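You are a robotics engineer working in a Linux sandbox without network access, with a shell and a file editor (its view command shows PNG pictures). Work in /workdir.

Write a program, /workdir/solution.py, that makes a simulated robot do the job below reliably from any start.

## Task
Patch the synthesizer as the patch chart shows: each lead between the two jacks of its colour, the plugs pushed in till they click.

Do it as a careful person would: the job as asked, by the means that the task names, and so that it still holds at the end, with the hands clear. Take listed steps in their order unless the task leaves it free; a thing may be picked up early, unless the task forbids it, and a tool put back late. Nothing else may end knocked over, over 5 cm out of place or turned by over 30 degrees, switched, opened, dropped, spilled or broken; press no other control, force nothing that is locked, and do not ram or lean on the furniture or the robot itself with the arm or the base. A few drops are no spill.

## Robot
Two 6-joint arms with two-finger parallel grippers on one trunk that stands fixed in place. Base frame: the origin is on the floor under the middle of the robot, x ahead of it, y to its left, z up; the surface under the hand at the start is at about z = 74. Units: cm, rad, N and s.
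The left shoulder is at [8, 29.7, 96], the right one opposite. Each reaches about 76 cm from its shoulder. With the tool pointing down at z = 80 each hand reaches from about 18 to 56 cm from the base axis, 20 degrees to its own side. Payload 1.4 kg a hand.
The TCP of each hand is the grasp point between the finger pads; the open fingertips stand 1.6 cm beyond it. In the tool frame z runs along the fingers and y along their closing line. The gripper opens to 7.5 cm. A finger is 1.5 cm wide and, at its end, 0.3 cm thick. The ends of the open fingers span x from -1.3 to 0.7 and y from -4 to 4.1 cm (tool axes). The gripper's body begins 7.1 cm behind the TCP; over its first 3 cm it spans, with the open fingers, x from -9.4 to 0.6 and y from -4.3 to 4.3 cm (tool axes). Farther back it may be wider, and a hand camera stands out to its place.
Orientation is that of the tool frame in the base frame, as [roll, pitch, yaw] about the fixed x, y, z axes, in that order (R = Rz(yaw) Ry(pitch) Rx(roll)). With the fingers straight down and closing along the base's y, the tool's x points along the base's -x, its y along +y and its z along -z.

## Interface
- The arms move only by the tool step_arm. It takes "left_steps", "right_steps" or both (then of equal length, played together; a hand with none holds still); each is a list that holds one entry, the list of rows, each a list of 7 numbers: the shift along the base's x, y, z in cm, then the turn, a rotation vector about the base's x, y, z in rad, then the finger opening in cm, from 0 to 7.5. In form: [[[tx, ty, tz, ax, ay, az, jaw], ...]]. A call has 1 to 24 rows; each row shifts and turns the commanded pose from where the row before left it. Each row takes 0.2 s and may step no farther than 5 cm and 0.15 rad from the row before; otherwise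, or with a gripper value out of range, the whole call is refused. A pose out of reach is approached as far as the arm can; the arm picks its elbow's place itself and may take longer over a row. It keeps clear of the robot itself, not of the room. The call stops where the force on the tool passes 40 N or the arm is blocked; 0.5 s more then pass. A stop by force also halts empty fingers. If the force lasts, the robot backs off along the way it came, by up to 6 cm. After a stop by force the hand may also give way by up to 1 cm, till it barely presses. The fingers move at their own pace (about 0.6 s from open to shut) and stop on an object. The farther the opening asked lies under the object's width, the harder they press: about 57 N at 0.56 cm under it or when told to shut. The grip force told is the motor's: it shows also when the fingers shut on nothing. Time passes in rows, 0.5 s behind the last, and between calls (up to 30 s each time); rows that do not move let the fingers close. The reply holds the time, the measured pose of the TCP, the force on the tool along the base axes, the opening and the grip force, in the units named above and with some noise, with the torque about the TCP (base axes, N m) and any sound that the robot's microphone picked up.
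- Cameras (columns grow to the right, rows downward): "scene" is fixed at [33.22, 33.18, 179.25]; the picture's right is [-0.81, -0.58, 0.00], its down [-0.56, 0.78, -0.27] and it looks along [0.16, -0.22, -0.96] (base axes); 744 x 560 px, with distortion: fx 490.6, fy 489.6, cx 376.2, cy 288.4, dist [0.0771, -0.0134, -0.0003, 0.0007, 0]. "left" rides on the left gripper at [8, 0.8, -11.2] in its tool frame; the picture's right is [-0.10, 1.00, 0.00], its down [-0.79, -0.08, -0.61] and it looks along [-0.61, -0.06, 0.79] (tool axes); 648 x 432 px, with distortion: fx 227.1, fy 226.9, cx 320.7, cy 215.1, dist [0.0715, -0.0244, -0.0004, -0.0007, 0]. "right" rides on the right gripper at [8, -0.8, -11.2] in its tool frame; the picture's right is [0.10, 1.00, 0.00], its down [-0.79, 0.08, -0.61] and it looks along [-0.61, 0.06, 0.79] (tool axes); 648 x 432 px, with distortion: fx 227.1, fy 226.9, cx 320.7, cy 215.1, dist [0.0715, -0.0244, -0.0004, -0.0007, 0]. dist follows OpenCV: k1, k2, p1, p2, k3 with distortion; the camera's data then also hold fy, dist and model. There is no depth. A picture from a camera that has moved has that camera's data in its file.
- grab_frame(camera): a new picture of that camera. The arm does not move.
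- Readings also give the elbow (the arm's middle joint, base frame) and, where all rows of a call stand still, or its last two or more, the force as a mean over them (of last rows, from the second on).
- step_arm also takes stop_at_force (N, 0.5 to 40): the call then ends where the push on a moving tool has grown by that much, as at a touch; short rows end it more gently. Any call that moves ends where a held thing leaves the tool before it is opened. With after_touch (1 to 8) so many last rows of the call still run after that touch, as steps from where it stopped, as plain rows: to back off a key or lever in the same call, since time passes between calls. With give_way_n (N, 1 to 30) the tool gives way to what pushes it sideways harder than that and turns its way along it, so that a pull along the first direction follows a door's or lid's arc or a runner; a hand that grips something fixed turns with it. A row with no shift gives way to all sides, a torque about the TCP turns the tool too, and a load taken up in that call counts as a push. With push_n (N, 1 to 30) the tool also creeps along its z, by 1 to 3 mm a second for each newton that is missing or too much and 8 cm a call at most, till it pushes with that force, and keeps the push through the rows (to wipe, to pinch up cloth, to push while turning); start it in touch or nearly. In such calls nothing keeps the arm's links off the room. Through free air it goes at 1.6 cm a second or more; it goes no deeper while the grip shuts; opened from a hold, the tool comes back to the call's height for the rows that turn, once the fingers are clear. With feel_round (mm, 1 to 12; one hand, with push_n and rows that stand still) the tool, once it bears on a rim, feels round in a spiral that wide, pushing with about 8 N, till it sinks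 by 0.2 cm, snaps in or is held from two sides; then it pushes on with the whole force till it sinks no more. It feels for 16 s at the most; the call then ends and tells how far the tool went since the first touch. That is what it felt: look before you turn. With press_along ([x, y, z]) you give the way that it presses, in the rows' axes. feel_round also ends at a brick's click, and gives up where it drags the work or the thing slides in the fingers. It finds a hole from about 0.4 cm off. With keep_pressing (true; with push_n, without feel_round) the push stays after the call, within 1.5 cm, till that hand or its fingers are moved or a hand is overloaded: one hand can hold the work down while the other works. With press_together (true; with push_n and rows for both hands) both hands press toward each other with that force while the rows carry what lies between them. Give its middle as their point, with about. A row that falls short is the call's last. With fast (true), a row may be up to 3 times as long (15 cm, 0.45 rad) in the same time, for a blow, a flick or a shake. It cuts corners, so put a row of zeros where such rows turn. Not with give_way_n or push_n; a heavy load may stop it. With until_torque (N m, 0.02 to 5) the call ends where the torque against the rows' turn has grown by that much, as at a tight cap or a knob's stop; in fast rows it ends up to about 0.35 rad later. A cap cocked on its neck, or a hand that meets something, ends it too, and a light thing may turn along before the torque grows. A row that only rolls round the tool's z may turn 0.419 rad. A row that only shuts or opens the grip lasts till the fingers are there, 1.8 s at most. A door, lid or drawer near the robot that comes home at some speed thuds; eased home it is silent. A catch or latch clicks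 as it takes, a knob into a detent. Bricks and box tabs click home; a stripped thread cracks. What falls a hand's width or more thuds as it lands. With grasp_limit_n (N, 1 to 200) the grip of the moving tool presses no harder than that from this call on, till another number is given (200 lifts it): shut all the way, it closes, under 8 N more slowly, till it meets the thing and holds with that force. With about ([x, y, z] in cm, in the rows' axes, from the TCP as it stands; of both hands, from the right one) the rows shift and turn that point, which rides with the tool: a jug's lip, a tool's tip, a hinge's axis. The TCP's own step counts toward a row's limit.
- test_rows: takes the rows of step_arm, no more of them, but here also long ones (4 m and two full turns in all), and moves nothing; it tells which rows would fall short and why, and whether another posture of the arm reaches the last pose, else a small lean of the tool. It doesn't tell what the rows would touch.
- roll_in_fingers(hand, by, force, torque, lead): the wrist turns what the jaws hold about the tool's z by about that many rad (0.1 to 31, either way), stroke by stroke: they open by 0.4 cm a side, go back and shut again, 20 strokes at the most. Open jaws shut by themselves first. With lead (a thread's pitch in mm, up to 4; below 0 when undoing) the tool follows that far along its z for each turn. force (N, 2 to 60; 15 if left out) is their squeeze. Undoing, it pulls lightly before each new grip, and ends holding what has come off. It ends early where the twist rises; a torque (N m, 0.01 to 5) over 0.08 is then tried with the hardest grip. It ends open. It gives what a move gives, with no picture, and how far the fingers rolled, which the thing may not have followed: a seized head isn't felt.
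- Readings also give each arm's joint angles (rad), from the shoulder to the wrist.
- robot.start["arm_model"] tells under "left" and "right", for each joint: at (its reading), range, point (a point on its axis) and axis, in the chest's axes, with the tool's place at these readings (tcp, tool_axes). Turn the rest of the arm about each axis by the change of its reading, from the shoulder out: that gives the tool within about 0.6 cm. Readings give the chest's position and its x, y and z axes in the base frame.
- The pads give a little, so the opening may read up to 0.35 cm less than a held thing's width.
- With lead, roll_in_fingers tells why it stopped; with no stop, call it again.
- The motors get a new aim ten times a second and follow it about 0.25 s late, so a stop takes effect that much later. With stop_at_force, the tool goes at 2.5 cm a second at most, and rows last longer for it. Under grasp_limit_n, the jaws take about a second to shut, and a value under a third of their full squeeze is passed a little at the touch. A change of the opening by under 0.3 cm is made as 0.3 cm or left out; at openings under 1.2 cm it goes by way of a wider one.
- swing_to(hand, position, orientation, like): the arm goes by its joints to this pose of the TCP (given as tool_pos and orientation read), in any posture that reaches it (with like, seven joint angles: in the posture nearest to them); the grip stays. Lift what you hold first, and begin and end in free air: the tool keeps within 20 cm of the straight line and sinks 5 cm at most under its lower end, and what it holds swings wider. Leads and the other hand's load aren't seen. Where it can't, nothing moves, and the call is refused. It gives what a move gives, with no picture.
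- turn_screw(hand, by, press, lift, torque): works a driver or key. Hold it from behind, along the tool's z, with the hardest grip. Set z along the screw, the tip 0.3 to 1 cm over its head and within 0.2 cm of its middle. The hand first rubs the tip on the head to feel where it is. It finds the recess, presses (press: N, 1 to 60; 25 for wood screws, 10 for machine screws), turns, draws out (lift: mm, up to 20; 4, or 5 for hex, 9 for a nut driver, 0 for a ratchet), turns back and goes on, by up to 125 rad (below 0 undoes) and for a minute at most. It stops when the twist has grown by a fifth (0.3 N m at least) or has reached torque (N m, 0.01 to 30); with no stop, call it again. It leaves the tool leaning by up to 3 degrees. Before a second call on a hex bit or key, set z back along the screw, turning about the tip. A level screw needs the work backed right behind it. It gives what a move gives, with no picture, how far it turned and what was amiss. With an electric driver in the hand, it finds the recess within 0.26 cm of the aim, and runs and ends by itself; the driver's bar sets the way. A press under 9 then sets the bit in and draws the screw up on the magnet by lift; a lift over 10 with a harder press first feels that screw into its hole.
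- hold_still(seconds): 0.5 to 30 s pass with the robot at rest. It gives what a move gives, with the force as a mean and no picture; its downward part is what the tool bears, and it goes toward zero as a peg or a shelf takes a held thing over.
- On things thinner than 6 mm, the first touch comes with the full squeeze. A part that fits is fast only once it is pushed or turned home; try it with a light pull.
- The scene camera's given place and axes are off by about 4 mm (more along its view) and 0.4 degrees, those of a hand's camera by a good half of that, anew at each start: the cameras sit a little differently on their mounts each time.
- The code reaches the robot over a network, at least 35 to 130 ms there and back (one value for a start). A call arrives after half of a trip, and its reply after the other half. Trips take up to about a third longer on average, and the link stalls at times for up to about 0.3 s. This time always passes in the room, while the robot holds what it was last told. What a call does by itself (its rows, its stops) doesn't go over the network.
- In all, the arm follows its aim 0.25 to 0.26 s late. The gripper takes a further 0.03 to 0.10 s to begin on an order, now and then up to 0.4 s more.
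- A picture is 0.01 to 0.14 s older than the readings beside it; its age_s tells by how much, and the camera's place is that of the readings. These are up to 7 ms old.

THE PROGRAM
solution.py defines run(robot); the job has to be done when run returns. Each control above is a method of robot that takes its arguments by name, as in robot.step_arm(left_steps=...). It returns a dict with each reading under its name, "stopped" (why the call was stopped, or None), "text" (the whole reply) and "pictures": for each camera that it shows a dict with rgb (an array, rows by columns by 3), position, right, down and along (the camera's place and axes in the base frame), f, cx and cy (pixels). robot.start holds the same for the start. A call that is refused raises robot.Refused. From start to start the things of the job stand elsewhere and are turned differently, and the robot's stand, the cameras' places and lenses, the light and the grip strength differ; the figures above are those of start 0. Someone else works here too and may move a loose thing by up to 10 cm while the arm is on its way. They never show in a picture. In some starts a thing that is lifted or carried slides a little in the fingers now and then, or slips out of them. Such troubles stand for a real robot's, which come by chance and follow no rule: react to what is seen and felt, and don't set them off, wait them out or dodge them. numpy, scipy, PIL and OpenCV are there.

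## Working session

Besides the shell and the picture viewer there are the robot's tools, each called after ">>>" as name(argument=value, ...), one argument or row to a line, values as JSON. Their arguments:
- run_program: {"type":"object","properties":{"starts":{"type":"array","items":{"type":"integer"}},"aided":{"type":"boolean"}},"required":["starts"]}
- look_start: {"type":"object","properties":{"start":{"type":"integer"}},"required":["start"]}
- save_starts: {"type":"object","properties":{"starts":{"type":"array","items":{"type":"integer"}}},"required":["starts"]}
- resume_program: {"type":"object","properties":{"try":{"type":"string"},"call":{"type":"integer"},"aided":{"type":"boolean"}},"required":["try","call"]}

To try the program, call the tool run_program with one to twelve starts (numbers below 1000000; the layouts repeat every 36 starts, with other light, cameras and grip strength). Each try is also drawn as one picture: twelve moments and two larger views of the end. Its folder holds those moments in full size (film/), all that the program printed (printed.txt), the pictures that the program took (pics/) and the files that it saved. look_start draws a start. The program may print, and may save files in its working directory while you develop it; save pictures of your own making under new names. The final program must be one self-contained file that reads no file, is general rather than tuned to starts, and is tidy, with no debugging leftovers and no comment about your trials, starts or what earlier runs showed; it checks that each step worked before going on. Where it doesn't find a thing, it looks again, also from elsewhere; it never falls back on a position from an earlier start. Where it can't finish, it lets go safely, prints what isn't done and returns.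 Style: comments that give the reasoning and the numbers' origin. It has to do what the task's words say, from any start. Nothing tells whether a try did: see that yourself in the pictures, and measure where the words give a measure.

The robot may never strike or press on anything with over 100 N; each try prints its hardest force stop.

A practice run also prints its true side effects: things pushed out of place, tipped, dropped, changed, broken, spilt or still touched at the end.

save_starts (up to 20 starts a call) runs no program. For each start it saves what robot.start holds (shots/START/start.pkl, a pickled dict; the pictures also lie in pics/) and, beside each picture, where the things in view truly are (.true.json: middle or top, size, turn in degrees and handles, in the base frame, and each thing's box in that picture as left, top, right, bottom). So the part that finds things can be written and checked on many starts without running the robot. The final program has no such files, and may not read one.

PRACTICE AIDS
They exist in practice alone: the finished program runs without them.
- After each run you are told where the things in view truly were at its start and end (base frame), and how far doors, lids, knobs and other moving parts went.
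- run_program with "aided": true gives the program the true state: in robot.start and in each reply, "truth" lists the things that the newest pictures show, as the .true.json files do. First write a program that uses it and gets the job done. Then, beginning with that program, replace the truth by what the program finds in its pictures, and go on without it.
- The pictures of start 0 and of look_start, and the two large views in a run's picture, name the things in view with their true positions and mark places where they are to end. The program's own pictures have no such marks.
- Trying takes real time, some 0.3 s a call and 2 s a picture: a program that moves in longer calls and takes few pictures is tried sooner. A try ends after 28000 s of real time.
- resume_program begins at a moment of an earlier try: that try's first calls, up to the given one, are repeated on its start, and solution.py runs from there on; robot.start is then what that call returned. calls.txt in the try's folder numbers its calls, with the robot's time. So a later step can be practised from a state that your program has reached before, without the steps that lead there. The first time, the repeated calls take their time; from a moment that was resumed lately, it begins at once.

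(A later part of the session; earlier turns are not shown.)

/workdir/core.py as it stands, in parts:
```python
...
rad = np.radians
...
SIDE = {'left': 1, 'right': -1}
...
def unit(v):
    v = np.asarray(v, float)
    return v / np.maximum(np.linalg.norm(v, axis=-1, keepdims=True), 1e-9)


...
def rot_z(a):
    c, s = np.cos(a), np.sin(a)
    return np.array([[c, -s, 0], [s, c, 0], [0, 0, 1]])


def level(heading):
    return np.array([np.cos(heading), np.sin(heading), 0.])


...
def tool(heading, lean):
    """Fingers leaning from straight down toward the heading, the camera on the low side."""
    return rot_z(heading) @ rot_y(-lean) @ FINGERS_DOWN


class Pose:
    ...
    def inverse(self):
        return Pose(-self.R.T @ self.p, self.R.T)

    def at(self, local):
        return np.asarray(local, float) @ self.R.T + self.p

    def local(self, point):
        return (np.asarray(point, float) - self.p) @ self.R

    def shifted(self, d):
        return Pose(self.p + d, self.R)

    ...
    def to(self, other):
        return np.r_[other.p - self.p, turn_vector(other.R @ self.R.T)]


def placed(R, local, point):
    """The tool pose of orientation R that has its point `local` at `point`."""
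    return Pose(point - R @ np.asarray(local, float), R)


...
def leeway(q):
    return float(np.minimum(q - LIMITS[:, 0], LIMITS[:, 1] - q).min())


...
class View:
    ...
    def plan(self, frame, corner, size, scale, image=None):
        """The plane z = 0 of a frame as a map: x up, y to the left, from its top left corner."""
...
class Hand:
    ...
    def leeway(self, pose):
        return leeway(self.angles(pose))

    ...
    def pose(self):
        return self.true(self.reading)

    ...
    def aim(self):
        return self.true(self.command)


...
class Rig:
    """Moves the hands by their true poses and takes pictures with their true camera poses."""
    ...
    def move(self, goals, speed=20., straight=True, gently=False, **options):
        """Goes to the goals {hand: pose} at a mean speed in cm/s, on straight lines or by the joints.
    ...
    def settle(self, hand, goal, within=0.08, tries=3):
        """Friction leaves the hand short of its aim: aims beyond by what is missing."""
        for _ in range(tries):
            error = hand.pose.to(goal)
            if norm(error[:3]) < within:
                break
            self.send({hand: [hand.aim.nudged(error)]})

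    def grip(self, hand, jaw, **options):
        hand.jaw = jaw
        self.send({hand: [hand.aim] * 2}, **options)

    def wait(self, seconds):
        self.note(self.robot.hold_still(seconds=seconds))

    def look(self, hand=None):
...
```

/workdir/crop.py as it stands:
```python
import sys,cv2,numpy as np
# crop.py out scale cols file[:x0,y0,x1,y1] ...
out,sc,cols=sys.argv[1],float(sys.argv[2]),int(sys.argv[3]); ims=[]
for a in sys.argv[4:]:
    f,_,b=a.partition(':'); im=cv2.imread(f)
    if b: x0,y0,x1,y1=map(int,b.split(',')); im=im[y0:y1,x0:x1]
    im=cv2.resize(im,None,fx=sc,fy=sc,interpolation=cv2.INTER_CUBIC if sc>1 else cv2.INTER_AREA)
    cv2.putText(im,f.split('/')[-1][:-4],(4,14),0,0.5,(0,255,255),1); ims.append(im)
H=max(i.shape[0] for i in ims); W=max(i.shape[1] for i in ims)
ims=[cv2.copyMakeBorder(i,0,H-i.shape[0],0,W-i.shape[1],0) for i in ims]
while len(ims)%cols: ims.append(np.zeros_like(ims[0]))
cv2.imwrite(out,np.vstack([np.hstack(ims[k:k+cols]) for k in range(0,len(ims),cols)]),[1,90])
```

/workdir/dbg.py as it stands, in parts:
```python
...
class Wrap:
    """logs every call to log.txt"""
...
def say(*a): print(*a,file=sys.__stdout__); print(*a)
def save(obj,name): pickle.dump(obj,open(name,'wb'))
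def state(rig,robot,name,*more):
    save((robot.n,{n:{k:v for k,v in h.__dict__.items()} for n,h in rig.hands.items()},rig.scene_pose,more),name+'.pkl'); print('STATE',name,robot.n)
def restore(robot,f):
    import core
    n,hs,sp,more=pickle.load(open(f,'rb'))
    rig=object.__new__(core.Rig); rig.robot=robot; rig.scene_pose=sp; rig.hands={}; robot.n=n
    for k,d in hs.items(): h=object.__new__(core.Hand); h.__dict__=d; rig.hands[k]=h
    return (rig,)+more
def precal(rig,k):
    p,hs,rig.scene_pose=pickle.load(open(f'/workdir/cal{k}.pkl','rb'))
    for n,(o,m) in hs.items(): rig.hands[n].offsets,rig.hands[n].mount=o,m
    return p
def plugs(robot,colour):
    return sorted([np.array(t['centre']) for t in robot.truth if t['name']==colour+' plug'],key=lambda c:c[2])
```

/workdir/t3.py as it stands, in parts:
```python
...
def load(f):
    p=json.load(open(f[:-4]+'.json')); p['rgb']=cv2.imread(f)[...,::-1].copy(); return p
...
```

View /workdir/v/a.jpg

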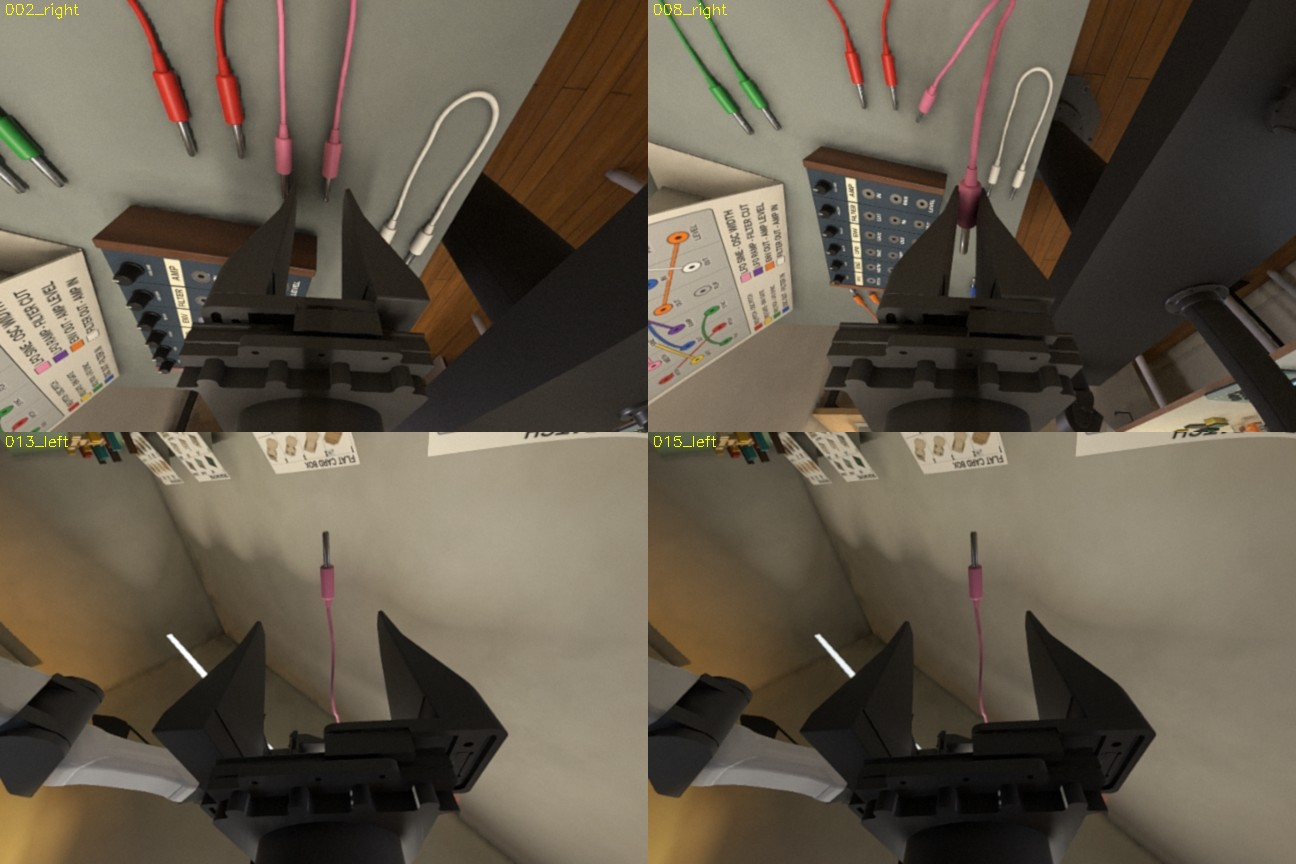

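```bash
cd /workdir; cat > solution.py <<'E'
import sys; sys.path.insert(0,'/workdir')
from dbg import *
from core import *
def P(robot): return plugs(robot,'pink')
def run(robot):
    robot=Wrap(robot); rig,panel=restore(robot,'/workdir/runs/010_start0/hang.pkl'); L,R=rig.hands['left'],rig.hands['right']
    RH=tool(rad(-45),rad(90)); tip=np.array([43.5,-3.5,107.5-3.6])
    c=placed(RH,[0.7,0,0.6],tip)
    rig.move({L:c.shifted(-4*RH[:,2])}); rig.look(L)
    rig.move({L:c},speed=8); rig.settle(L,c); rig.look(L); say('pose err',L.pose.to(c),P(robot)); rig.grip(L,0); rig.look(L); say('w',L.width,P(robot),L.pose.local(P(robot)[0]))
    # raise and tilt, let go
    RI=tool(rad(45),rad(75)); d=RI@[np.sin(rad(25)),0,np.cos(rad(25))]; zH=level(rad(-45))
    RH2=np.array([d,np.cross(zH,d),zH]).T
    T=np.array([45,0,118.])
    h2=placed(RH2,[0.7,0,0.6],T)
    rig.move({L:h2,R:Pose(T+[-13,-13,2],tool(rad(45),rad(80)))},gently=True); rig.look(); rig.look(R)
    rig.grip(R,4); 
    rig.move({R:Pose(T+[-18,-18,4],tool(rad(45),rad(80)))}); rig.look(R); say(P(robot))
    g=placed(RI,[-0.55,0,0],T-5.5*d); R.jaw=3.5
    rig.move({R:g.shifted(-12*d)}); rig.look(R); say(P(robot),T-3.6*d)
    rig.move({R:g.shifted(-6*d)}); rig.look(R); rig.look(L); say(P(robot))
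    state(rig,robot,'pre',panel,g,d)
    rig.move({R:g},speed=5); rig.settle(R,g); rig.look(R); rig.look(L); rig.look(); say(R.pose.to(g),P(robot))
    rig.grip(R,0); say('w',R.width); rig.grip(L,4); rig.look(L); rig.move({L:L.aim.shifted(-9*zH)}); rig.look(L); rig.look(R); say(P(robot),R.pose.local(P(robot)[1]))
    state(rig,robot,'taken',panel)
E
```

```text
(no output)
```

>>> resume_program(
  try="010_start0",
  call=17,
  aided=true,
)

```text
start 0: the program ran to its end; ended at 52 s after 33 calls; force stops 0; side effects: patch pink plug b is still touched; patch pink lead is still touched; patch pink plug a does not stay where it was left; picture: runs/011_start0/film.png
truly, at the start (base frame, cm): red patch lead middle [48.6, -35.2, 74.3]; red plug middle [45.8, -26.0, 74.7], turned -27.0 degrees; red plug middle [49.9, -25.7, 74.7], turned -56.0 degrees; yellow patch lead middle [42.4, 32.2, 74.3]; yellow plug middle [38.0, 23.0, 74.7], turned -39.0 degrees; yellow plug middle [42.0, 22.0, 74.7], turned -95.0 degrees; green patch lead middle [67.8, -30.3, 74.3]; green plug middle [63.2, -21.3, 74.7], turned -14.0 degrees; green plug middle [67.3, -20.2, 74.7], turned -57.0 degrees; blue patch lead middle [27.7, 27.2, 74.3]; blue plug middle [26.3, 17.2, 74.7], turned -74.0 degrees; blue plug middle [30.5, 17.5, 74.7], turned -17.0 degrees; pink patch lead middle [39.9, -32.1, 74.3]; pink plug middle [37.7, -22.1, 74.7], turned -26.0 degrees; pink plug middle [41.9, -22.1, 74.7], turned -30.0 degrees; purple patch lead middle [48.9, 34.4, 74.3]
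truly, at the end (base frame, cm): red patch lead middle [48.6, -35.2, 74.3]; red plug middle [45.8, -26.0, 74.7], turned -27.0 degrees; red plug middle [49.9, -25.7, 74.7], turned -56.0 degrees; yellow patch lead middle [42.4, 32.2, 74.3]; yellow plug middle [38.0, 23.0, 74.7], turned -39.0 degrees; yellow plug middle [42.0, 22.0, 74.7], turned -95.0 degrees; green patch lead middle [67.8, -30.3, 74.3]; green plug middle [63.2, -21.3, 74.7], turned -14.0 degrees; green plug middle [67.3, -20.2, 74.7], turned -57.0 degrees; blue patch lead middle [27.7, 27.2, 74.3]; blue plug middle [26.3, 17.2, 74.7], turned -74.0 degrees; blue plug middle [30.5, 17.5, 74.7], turned -17.0 degrees; pink patch lead middle [41.5, -4.5, 109.8]; pink plug middle [42.8, -6.3, 93.5], turned 20.0 degrees; pink plug middle [45.2, -1.0, 117.6], turned -114.0 degrees; purple patch lead middle [48.9, 34.4, 74.3]
pose err [-0.04  0.01  0.1  -0.   -0.   -0.  ] [array([ 43.5,  -3.4, 107.5]), array([ 42.6,  -3.4, 141. ])]
w 1.1 [array([ 43.4,  -3.4, 107.6]), array([ 42.6,  -3.4, 141. ])] [-2.99 -0.03  0.43]
[array([34.2, -3. , 96.1]), array([ 42.6,  -1.8, 120.2])]
[array([ 40.5, -12.8,  97.1]), array([ 42.6,  -1.8, 120.2])] [ 43.05  -1.95 120.31]
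[array([42.6, -4.3, 96.1]), array([ 42.6,  -1.8, 120.2])]
[-0.01 -0.02 -0.05 -0.   -0.    0.  ] [array([ 44. ,   0. , 118.5])]
w 0.65
[array([41.9, -6.1, 93.4]), array([ 45.2,  -1. , 117.6])] [ 1.67 -0.66  4.23]
```

```bash
cd /workdir; cat runs/011_start0/log.txt | cut -c1-200 | grep '#'|grep -v grab; python3 crop.py v/a.jpg 0.8 3 $(ls runs/011_start0/pics/*.png | tail -15 | head -12); ls runs/011_start0/pics/*.png | wc -l
```

```text
  #18 28.0 l:[39.73, -0.94, 106.22] F[-3.4, 3.0, 0.0] w7.49  
  #20 29.3 l:[42.41, -3.78, 106.57] F[-2.7, 2.6, -0.3] w7.49  
  #21 30.1 l:[42.83, -3.88, 106.35] F[-2.9, 2.3, -1.7] w7.49  
  #22 30.9 l:[42.71, -3.81, 106.21] F[1.0, 0.2, 1.9] w7.49  
  #23 31.7 l:[42.72, -3.84, 106.28] F[-0.3, 0.1, -2.1] w7.49  
  #25 33.2 l:[42.72, -3.82, 106.39] F[0.2, 0.2, 0.5] w1.1  
  #27 37.5 l:[43.74, -0.59, 119.95] F[0.8, 0.5, -2.0] w1.1 r:[32.41, -13.24, 120.78] F[-0.4, 0.2, 1.0] w1.25  
  #30 38.9 r:[32.45, -13.31, 120.75] F[-0.9, 0.3, -0.3] w3.95  
  #31 39.9 r:[27.43, -18.24, 122.6] F[-0.2, 0.6, -2.0] w3.95  
  #33 41.4 r:[35.93, -9.91, 129.33] F[-1.3, -0.5, -4.9] w3.46  
  #35 42.5 r:[38.98, -6.58, 125.64] F[0.1, -0.2, 3.2] w3.46  
  #38 44.7 r:[42.09, -3.34, 122.4] F[-4.0, -5.7, 3.9] w3.46  
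  #39 45.5 r:[42.37, -3.12, 121.94] F[-5.8, -5.7, 4.5] w3.46  
  #40 46.3 r:[42.39, -3.09, 121.9] F[-7.1, -6.9, 1.4] w3.46  
  #41 47.1 r:[42.42, -3.16, 121.9] F[-3.8, -3.8, 4.6] w3.46  
  #45 48.8 r:[41.86, -2.6, 121.76] F[-6.7, -1.4, 3.5] w0.65  
  #46 50.0 l:[43.82, -0.44, 119.57] F[2.0, -1.3, -0.6] w4.03  
  #48 51.3 l:[37.36, 5.77, 120.06] F[2.0, -2.4, 2.0] w4.03  
15
```

View /workdir/v/a.jpg

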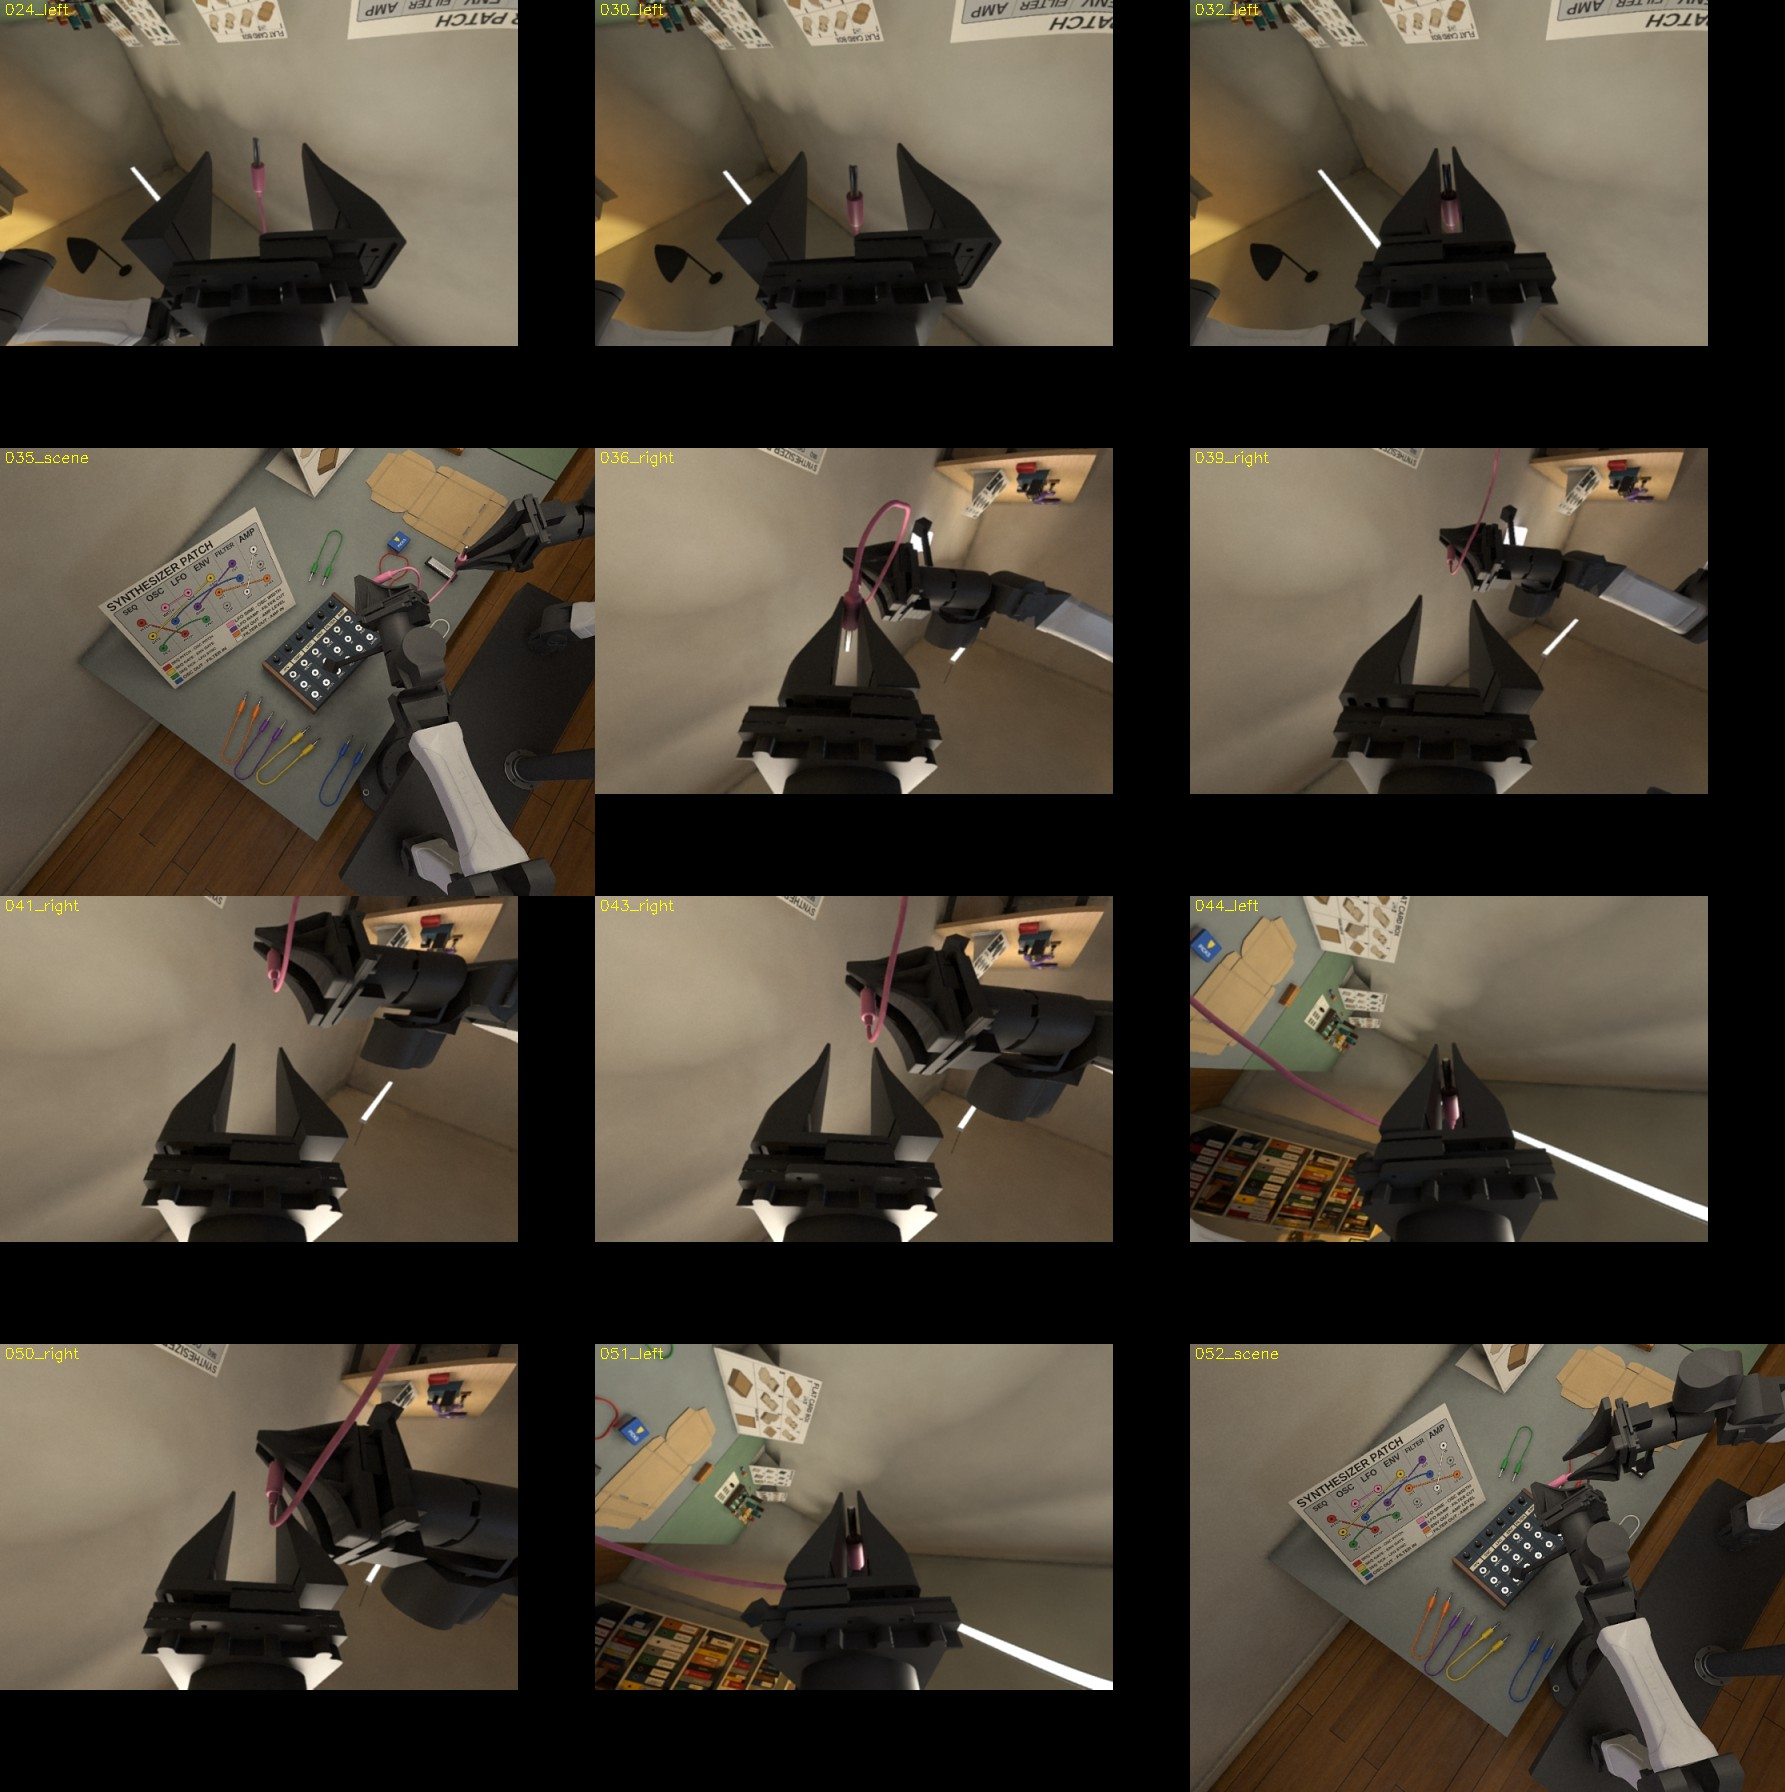

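```bash
cd /workdir; cat > solution.py <<'E'
import sys; sys.path.insert(0,'/workdir')
from dbg import *
from core import *
def run(robot):
    robot=Wrap(robot); rig=Rig(robot); panel=precal(rig,0); L,R=rig.hands['left'],rig.hands['right']
    out=[]
    RI=tool(rad(35),rad(80)); C=np.array([48,6,122.])
    cam=placed(RI,R.mount.p,C-RI@unit([-0.27,0,1])*32)
    for jaw in (0.4,3.0,7.5):
      for roll in ((-90,-45,0,45,90) if jaw==0.4 else (0,90)):
        L.jaw=jaw; RH=tool(rad(-55),rad(90))@rot_z(rad(roll))
        rig.move({R:cam,L:placed(RH,[-2,0,-6],C)},straight=False)
        v=rig.look(R); del v.hand; out.append((jaw,roll,v,L.pose))
    save(out,'views.pkl')
E
```

```text
(no output)
```

>>> run_program(
  starts=[0],
)

```text
start 0: the program ran to its end; ended at 29 s after 18 calls; force stops 0; side effects: none; picture: runs/012_start0/film.png
truly, at the start (base frame, cm): red patch lead middle [48.6, -35.2, 74.3]; red plug middle [45.8, -26.0, 74.7], turned -27.0 degrees; red plug middle [49.9, -25.7, 74.7], turned -56.0 degrees; yellow patch lead middle [42.4, 32.2, 74.3]; yellow plug middle [38.0, 23.0, 74.7], turned -39.0 degrees; yellow plug middle [42.0, 22.0, 74.7], turned -95.0 degrees; green patch lead middle [67.8, -30.3, 74.3]; green plug middle [63.2, -21.3, 74.7], turned -14.0 degrees; green plug middle [67.3, -20.2, 74.7], turned -57.0 degrees; blue patch lead middle [27.7, 27.2, 74.3]; blue plug middle [26.3, 17.2, 74.7], turned -74.0 degrees; blue plug middle [30.5, 17.5, 74.7], turned -17.0 degrees; pink patch lead middle [39.9, -32.1, 74.3]; pink plug middle [37.7, -22.1, 74.7], turned -26.0 degrees; pink plug middle [41.9, -22.1, 74.7], turned -30.0 degrees; purple patch lead middle [48.9, 34.4, 74.3]
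truly, at the end (base frame, cm): red patch lead middle [48.6, -35.2, 74.3]; red plug middle [45.8, -26.0, 74.7], turned -27.0 degrees; red plug middle [49.9, -25.7, 74.7], turned -56.0 degrees; yellow patch lead middle [42.4, 32.2, 74.3]; yellow plug middle [38.0, 23.0, 74.7], turned -39.0 degrees; yellow plug middle [42.0, 22.0, 74.7], turned -95.0 degrees; green patch lead middle [67.8, -30.3, 74.3]; green plug middle [63.2, -21.3, 74.7], turned -14.0 degrees; green plug middle [67.3, -20.2, 74.7], turned -57.0 degrees; blue patch lead middle [27.7, 27.2, 74.3]; blue plug middle [26.3, 17.2, 74.7], turned -74.0 degrees; blue plug middle [30.5, 17.5, 74.7], turned -17.0 degrees; pink patch lead middle [39.9, -32.1, 74.3]; pink plug middle [37.7, -22.1, 74.7], turned -26.0 degrees; pink plug middle [41.9, -22.1, 74.7], turned -30.0 degrees; purple patch lead middle [48.9, 34.4, 74.3]
```

```bash
cd /workdir; cat > t5.py <<'E'
from core import *
import pickle
out=pickle.load(open('runs/012_start0/views.pkl','rb')); ims=[]; s=22
for jaw,roll,v,pose in out:
    if roll in (-45,45): continue
    # map: up = tool z ; left = x or y
    if roll==0: F=Pose(pose.p,pose.R@np.array([[0,0,1],[1,0,0],[0,1,0]]).T); c=(3,12)
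    else: F=Pose(pose.at([-2,0,0]),pose.R@np.array([[0,0,1],[0,1,0],[-1,0,0]]).T); c=(3,12)
    im=v.plan(F,c,(22,24),s)[...,::-1]; im=(255*(im/255.)**0.55).astype(np.uint8).copy()
    for k in range(-12,13,2):
        cv2.line(im,(int((12-k)*s),0),(int((12-k)*s),999),(0,200,0) if k else (0,0,255),1); cv2.putText(im,str(k),(int((12-k)*s),12),0,0.4,(0,0,0))
    for k in range(2,-20,-2):
        cv2.line(im,(0,int((3-k)*s)),(999,int((3-k)*s)),(0,200,0) if k else (0,0,255),1); cv2.putText(im,str(k),(0,int((3-k)*s)),0,0.4,(0,0,0))
    cv2.putText(im,f'{jaw} {roll} cam {np.round(pose.local(v.pose.p))}',(30,30),0,0.5,(255,0,0)); ims.append(im)
cv2.imwrite('v/a.jpg',np.vstack([np.hstack(ims[:3]),np.hstack([ims[3],ims[4],ims[6]])]))
E
python3 t5.py
```

```text
(no output)
```

View /workdir/v/a.jpg

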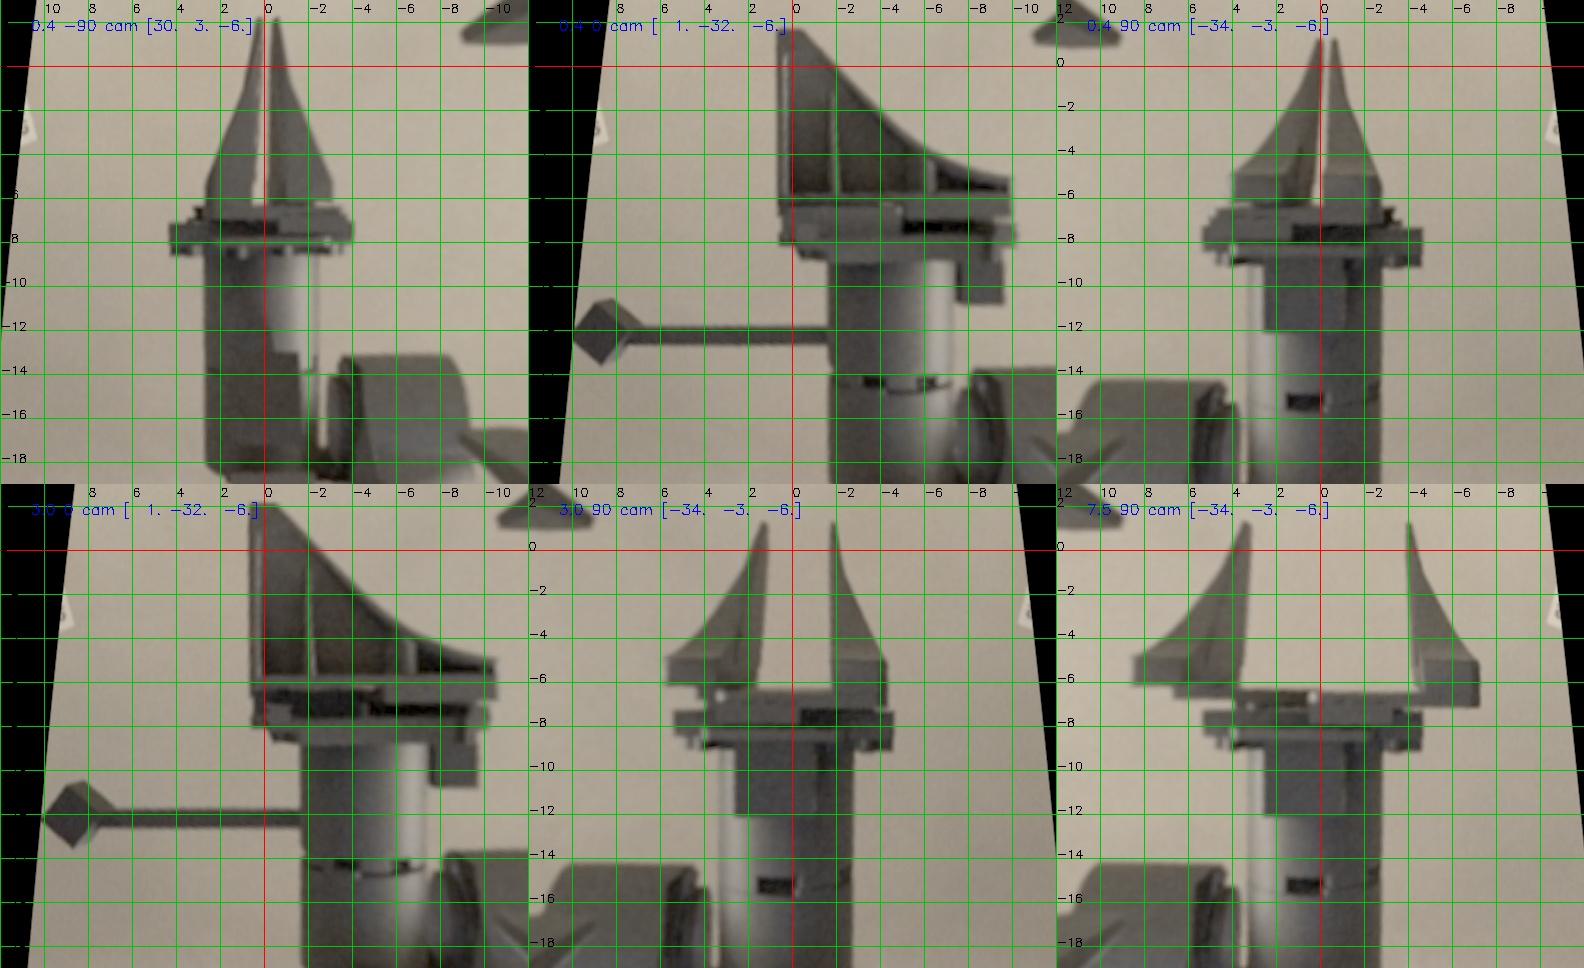

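```bash
cd /workdir; cat > t6.py <<'E'
from core import *
from scipy.spatial import cKDTree
np.set_printoptions(precision=1,suppress=True,linewidth=170)
def box(x0,x1,y0,y1,z0,z1,s=0.5):
    g=np.stack(np.meshgrid(*[np.linspace(a,b,max(2,int((b-a)/s)+1)) for a,b in ((x0,x1),(y0,y1),(z0,z1))]),-1).reshape(-1,3); return g
def hand(jaw):
    P=[]
    for z in np.arange(1.6,-6.6,-0.3):
        x0=np.interp(-z,[-1.6,5],[-0.5,-9.4]); t=np.interp(-z,[-1.6,0,2,5],[0.3,0.8,1.4,2.7])
        for s in (1,-1): P.append(box(x0,0.65,jaw/2,jaw/2+t,z,z,0.3)*[1,s,1])
    P.append(box(-9.4,0.6,-4.3,4.3,-8.6,-6.4)); P.append(box(-9.4,-7,-2,2,-11,-8.6))
    c=box(-7.4,-1.4,-3,3,-19,-8.6,0.7); P.append(c[np.hypot(c[:,0]+4.4,c[:,1])<3.1])
    P.append(box(7.3,10,-2,2,-13.5,-10.6)); P.append(box(-1.5,8,-1,1,-12.6,-11.8))
    return np.vstack(P)
def frame(tip,d):   # plug frame in tool: z toward the tip, y = tool y
    y=np.array([0,1.,0]); return Pose(tip,np.array([np.cross(y,d),y,d]).T)
H=hand(0.5)
for jaw in (2.6,3.4):
  I=hand(jaw)
  for gam in (0,20,30,40):
    FH=frame([0,0,0.8-gam/30*0.9],[np.cos(rad(gam)),0,-np.sin(rad(gam))]); tH=cKDTree(FH.local(H))
    for beta in (15,25,35):
        d=np.array([np.sin(rad(beta)),0,np.cos(rad(beta))]); FI=frame(np.array([-0.55,0,0])+5.4*d,d); PI=FI.local(I)
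        print(jaw,gam,beta,np.array([tH.query(PI@rot_z(rad(ph)).T)[0].min() for ph in range(0,181,15)]))
E
python3 t6.py
```

```text
2.6 0 15 [0.6 0.3 0.2 0.  0.1 0.1 0.1 0.1 0.1 0.2 0.2 0.4 0.8]
2.6 0 25 [0.8 0.6 0.2 0.1 0.1 0.1 0.  0.1 0.1 0.2 0.3 0.6 0.9]
2.6 0 35 [0.6 0.5 0.1 0.1 0.1 0.1 0.  0.1 0.1 0.2 0.3 0.5 0.8]
2.6 20 15 [1.1 0.9 0.8 0.7 0.6 0.6 0.7 0.8 0.9 1.  1.2 1.4 1.6]
2.6 20 25 [1.3 1.  0.8 0.7 0.6 0.6 0.6 0.7 0.8 1.  1.1 1.3 1.5]
2.6 20 35 [1.4 1.2 1.  0.8 0.7 0.6 0.6 0.6 0.7 0.8 1.1 1.3 1.5]
2.6 30 15 [1.3 1.2 1.  0.9 0.9 0.9 1.  1.1 1.2 1.3 1.4 1.6 1.7]
2.6 30 25 [1.4 1.2 1.  1.  0.9 0.9 0.9 1.  1.  1.2 1.4 1.6 1.7]
2.6 30 35 [1.5 1.3 1.2 1.  0.9 0.9 0.8 0.9 1.  1.  1.2 1.4 1.5]
2.6 40 15 [1.4 1.3 1.2 1.2 1.2 1.2 1.2 1.2 1.4 1.5 1.6 1.7 1.8]
2.6 40 25 [1.4 1.3 1.2 1.1 1.1 1.1 1.1 1.1 1.2 1.3 1.4 1.6 1.6]
2.6 40 35 [1.5 1.3 1.3 1.2 1.1 1.  1.1 1.1 1.1 1.2 1.3 1.4 1.5]
3.4 0 15 [0.8 0.4 0.1 0.1 0.  0.1 0.  0.1 0.1 0.  0.  0.3 0.8]
3.4 0 25 [1.  0.6 0.2 0.  0.  0.1 0.  0.1 0.  0.1 0.2 0.6 1. ]
3.4 0 35 [0.6 0.5 0.1 0.  0.  0.  0.  0.1 0.1 0.1 0.2 0.5 0.9]
3.4 20 15 [1.3 0.9 0.7 0.5 0.4 0.4 0.5 0.6 0.7 0.9 1.1 1.4 1.7]
3.4 20 25 [1.4 1.1 0.8 0.6 0.4 0.4 0.4 0.5 0.6 0.8 1.  1.3 1.6]
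3.4 20 35 [1.5 1.3 1.  0.6 0.5 0.4 0.4 0.4 0.5 0.7 1.  1.3 1.6]
3.4 30 15 [1.5 1.2 0.9 0.8 0.8 0.7 0.8 0.9 1.1 1.2 1.4 1.6 1.8]
3.4 30 25 [1.5 1.3 1.  0.8 0.8 0.7 0.7 0.8 0.9 1.2 1.3 1.6 1.8]
3.4 30 35 [1.6 1.4 1.2 0.9 0.8 0.7 0.7 0.7 0.8 1.  1.3 1.5 1.7]
3.4 40 15 [1.5 1.3 1.2 1.1 1.1 1.1 1.1 1.2 1.3 1.4 1.6 1.7 1.9]
3.4 40 25 [1.6 1.4 1.2 1.1 1.  1.  1.  1.  1.1 1.3 1.5 1.7 1.8]
3.4 40 35 [1.6 1.5 1.3 1.1 1.  1.  1.  1.  1.  1.1 1.3 1.5 1.7]
```

```bash
cd /workdir; cat > x1.py <<'E'
from dbg import *
from core import *
def P(robot): return plugs(robot,'pink')
def pframe(tip,d,y):   # z toward the tip
    d=unit(d); y=unit(y-d*(y@d)); return Pose(tip,np.array([np.cross(y,d),y,d]).T)
Y=np.array([0,1.,0])
PIN=pframe(np.array([0,0,0.]),[np.cos(rad(30)),0,-np.sin(rad(30))],Y)
dB=np.array([np.sin(rad(25)),0,np.cos(rad(25))])
BAR=pframe(np.array([-0.55,0,0])+5.4*dB,dB,Y)
def catch(rig,robot,H,k=0):
    s=SIDE[H.name]; h=-s*rad(45); H.jaw=5
    rig.look(H); c=P(robot)[0]; tip=c-[0,0,3.6]
    R=tool(h,rad(75)); rig.move({H:placed(R,H.mount.p,tip-level(h)*17+[0,0,0.5])}); rig.look(H); rig.wait(0.5); rig.look(H); say('hang',c,P(robot)[0]); tip=P(robot)[0]-[0,0,3.6]
    g=placed(tool(h,rad(120)),PIN.p,tip)
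    rig.move({H:g.shifted(-4*g.R[:,2])}); rig.look(H); rig.move({H:g},speed=8); rig.settle(H,g,0.12); rig.look(H); rig.grip(H,0); rig.look(H)
    say('caught',H.width,H.pose.local(P(robot)[0]),PIN.at([0,0,-3.6])); H.plug=PIN
def take_poses(I,H,T,hI,lean=80):
    gI=Pose(T,tool(hI,rad(lean))); F=gI*BAR; best=None
    for ph in rad(np.arange(0,360,3)):
        gH=F*Pose([0,0,0],rot_z(ph))*H.plug.inverse()
        c=abs(gH.R[2,2])+(gH.R[:,2]@gI.R[:,1]*SIDE[H.name]>0)*9
        if best is None or c<best[0]: best=c,gH
    return gI,best[1],F.R[:,2]
def take(rig,robot,I,H,gI,d):
    I.jaw=3.0
    rig.move({I:gI.shifted(-7*d)}); rig.look(I)
    rig.move({I:gI},speed=6); rig.settle(I,gI,0.12); rig.look(I); say('before',I.pose.local(P(robot)[-1]),BAR.at([0,0,-3.6]))
    rig.grip(I,0); rig.grip(H,3); rig.move({H:H.aim.shifted(-7*H.aim.R[:,2])}); rig.look(H); rig.look(I); say('taken',I.width,I.pose.local(P(robot)[-1])); I.plug=BAR; H.plug=None
E
cat > solution.py <<'E'
import sys; sys.path.insert(0,'/workdir')
from x1 import *
def run(robot):
    robot=Wrap(robot); rig,panel=restore(robot,'/workdir/runs/010_start0/hang.pkl'); L,R=rig.hands['left'],rig.hands['right']
    catch(rig,robot,L)
    gI,gH,d=take_poses(R,L,np.array([42,-3,122.]),rad(60)); say(R.leeway(gI),L.leeway(gH),gH.R[:,2],gH.R[:,0])
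    rig.move({L:gH,R:gI.shifted(-12*level(rad(60))+[0,0,-6])},gently=True); rig.look()
    rig.grip(R,3)
    rig.move({R:gI.shifted(-14*d)}); rig.look(R)
    take(rig,robot,R,L,gI,d)
    state(rig,robot,'taken',panel)
    rig.move({R:Pose([45,0,137],tool(rad(45),rad(90))),L:Pose([33,7,110],tool(rad(-45),rad(85)))},gently=True)
    catch(rig,robot,L); rig.look()
    state(rig,robot,'both',panel)
E
```

```text
(no output)
```

>>> resume_program(
  try="010_start0",
  call=17,
  aided=true,
)

```text
start 0: the program ran to its end; ended at 63 s after 44 calls; force stops 3, the hardest at 53 N; side effects: none; picture: runs/013_start0/film.png
truly, at the start (base frame, cm): red patch lead middle [48.6, -35.2, 74.3]; red plug middle [45.8, -26.0, 74.7], turned -27.0 degrees; red plug middle [49.9, -25.7, 74.7], turned -56.0 degrees; yellow patch lead middle [42.4, 32.2, 74.3]; yellow plug middle [38.0, 23.0, 74.7], turned -39.0 degrees; yellow plug middle [42.0, 22.0, 74.7], turned -95.0 degrees; green patch lead middle [67.8, -30.3, 74.3]; green plug middle [63.2, -21.3, 74.7], turned -14.0 degrees; green plug middle [67.3, -20.2, 74.7], turned -57.0 degrees; blue patch lead middle [27.7, 27.2, 74.3]; blue plug middle [26.3, 17.2, 74.7], turned -74.0 degrees; blue plug middle [30.5, 17.5, 74.7], turned -17.0 degrees; pink patch lead middle [39.9, -32.1, 74.3]; pink plug middle [37.7, -22.1, 74.7], turned -26.0 degrees; pink plug middle [41.9, -22.1, 74.7], turned -30.0 degrees; purple patch lead middle [48.9, 34.4, 74.3]
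truly, at the end (base frame, cm): red patch lead middle [48.6, -35.2, 74.3]; red plug middle [45.8, -26.0, 74.7], turned -27.0 degrees; red plug middle [49.9, -25.7, 74.7], turned -56.0 degrees; yellow patch lead middle [42.4, 32.2, 74.3]; yellow plug middle [38.0, 23.0, 74.7], turned -39.0 degrees; yellow plug middle [42.0, 22.0, 74.7], turned -95.0 degrees; green patch lead middle [67.8, -30.3, 74.3]; green plug middle [63.2, -21.3, 74.7], turned -14.0 degrees; green plug middle [67.3, -20.2, 74.7], turned -57.0 degrees; blue patch lead middle [27.7, 27.2, 74.3]; blue plug middle [26.3, 17.2, 74.7], turned -74.0 degrees; blue plug middle [30.5, 17.5, 74.7], turned -17.0 degrees; pink patch lead middle [25.2, -12.3, 75.4]; pink plug middle [34.7, -12.5, 74.7], turned 37.0 degrees; pink plug middle [35.3, -14.1, 74.8], turned 41.0 degrees; purple patch lead middle [48.9, 34.4, 74.3]
hang [ 43.5  -3.5 107.5] [ 43.5  -3.5 107.5]
caught 0.0 [-2.    0.45  3.98] [-3.12  0.    1.8 ]
0.9854218208629351 0.7741171511338881 [ 0.38 -0.93 -0.  ] [ 0.69  0.28 -0.66]
before [48.7   0.37 -4.6 ] [0.21 0.   1.63]
taken 0.0 [48.46  1.65 -3.42]
hang [ 34.7 -12.5  74.7] [ 34.7 -12.5  74.7]
caught 3.46 [ 5.39 -1.24  6.89] [-3.12  0.    1.8 ]
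```

```bash
cd /workdir; d=runs/013_start0; cat $d/log.txt | cut -c1-150 | grep '#'|grep -v grab; python3 crop.py v/a.jpg 0.62 4 $(ls $d/pics/*.png | head -20); ls $d/pics/*.png | wc -l
```

```text
  #19 28.1 l:[39.59, -1.94, 110.82] F[-3.5, 2.7, -2.6] w5.02  
  #21 29.3 l:[39.58, -1.99, 110.78] F[-1.0, 1.4, -1.4] w5.02 r:[41.55, -3.74, 140.6] F[-0.5, -0.9, -0.3] w1.25 {'seconds': 0.5} 
  #23 31.2 l:[39.92, -1.62, 105.88] F[-1.4, 1.2, 2.2] w5.02  {'left hand out of reach, approached as far as the arm can': 'row 6 (row 6: joint 4 at it
  #25 32.1 l:[39.93, -1.68, 105.85] F[-1.1, 0.5, 1.6] w5.02  {'left hand out of reach, approached as far as the arm can': 'row 1 (row 1: joint 4 at it
  #26 32.9 l:[40.04, -1.81, 106.07] F[-1.3, 2.4, -1.2] w5.02  {'left hand out of reach, approached as far as the arm can': 'row 1 (row 1: joint 4 at i
  #27 33.7 l:[40.14, -1.81, 106.1] F[-1.3, 1.1, 0.8] w5.02  {'left hand out of reach, approached as far as the arm can': 'row 1 (row 1: joint 4 at its
  #28 34.5 l:[40.16, -1.88, 106.18] F[-1.9, 2.0, 0.3] w5.02  {'left hand out of reach, approached as far as the arm can': 'row 1 (row 1: joint 4 at it
  #30 35.8 l:[40.23, -1.87, 106.09] F[-0.6, 0.1, -0.6] w0.0  
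  #32 40.1 l:[43.55, 0.49, 120.94] F[-1.7, 0.9, -1.7] w0.0 r:[36.61, -13.59, 116.45] F[-0.4, 0.5, 0.1] w1.25  
  #34 41.4 r:[36.61, -13.6, 116.52] F[-2.1, 0.7, -1.2] w2.96  {'heard': 'thud, thud'}
  #35 42.8 r:[36.89, -13.29, 130.27] F[-1.9, -1.1, -3.4] w2.96  
  #37 43.9 r:[39.53, -8.13, 126.68] F[3.2, -0.2, 4.0] w2.96  
  #39 45.8 r:[42.56, -3.06, 122.71] F[-0.8, -2.4, -0.4] w2.96  
  #41 47.1 r:[42.54, -3.06, 122.57] F[1.1, 0.5, 2.0] w0.0  
  #42 48.3 l:[43.55, 0.49, 120.98] F[0.5, 0.6, -0.3] w3.0  
  #43 49.4 l:[40.94, 6.78, 120.83] F[3.3, -2.1, 2.2] w3.0  
  #46 53.8 l:[32.71, 6.19, 111.76] F[0.2, -0.2, 1.0] w3.0 r:[45.22, -0.18, 138.02] F[-2.5, -2.8, -4.0] w0.0  
  #48 56.5 l:[31.35, -9.28, 82.7] F[0.5, -0.7, 2.2] w5.02  {'stopped': 'stopped in row 10 (left hand): the force on the tool passed its limit at 40 N 
  #50 57.7 l:[31.35, -9.27, 82.7] F[-1.0, -1.2, 0.0] w5.02 r:[45.2, -0.16, 138.04] F[-0.7, -1.0, -0.6] w0.0 {'seconds': 0.5} {'stops so far': '1, the 
  #52 58.8 l:[31.23, -9.23, 82.85] F[-3.5, 1.5, 6.0] w5.02  {'stopped': 'stopped in row 3 (left hand): the force on the tool passed its limit at 53 N 
  #54 59.7 l:[31.17, -9.21, 82.79] F[-13.2, 8.9, 32.7] w5.02  {'left hand out of reach, approached as far as the arm can': "row 1 (row 1: the arm woul
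  #55 60.5 l:[31.17, -9.21, 82.79] F[-12.5, 9.3, 32.5] w5.02  {'left hand out of reach, approached as far as the arm can': 'row 1 (row 1: joint 4 at i
  #56 61.3 l:[31.17, -9.21, 82.79] F[-12.3, 9.5, 32.5] w5.02  {'left hand out of reach, approached as far as the arm can': 'row 1 (row 1: joint 4 at i
  #57 62.1 l:[31.17, -9.2, 82.79] F[-11.7, 9.3, 32.7] w5.02  {'left hand out of reach, approached as far as the arm can': 'row 1 (row 1: joint 4 at it
  #59 63.0 l:[31.14, -9.23, 82.92] F[-4.2, 0.7, 6.8] w3.46  {'stopped': 'stopped in row 1 (left hand): the force on the tool passed its limit at 40 N 
19
```

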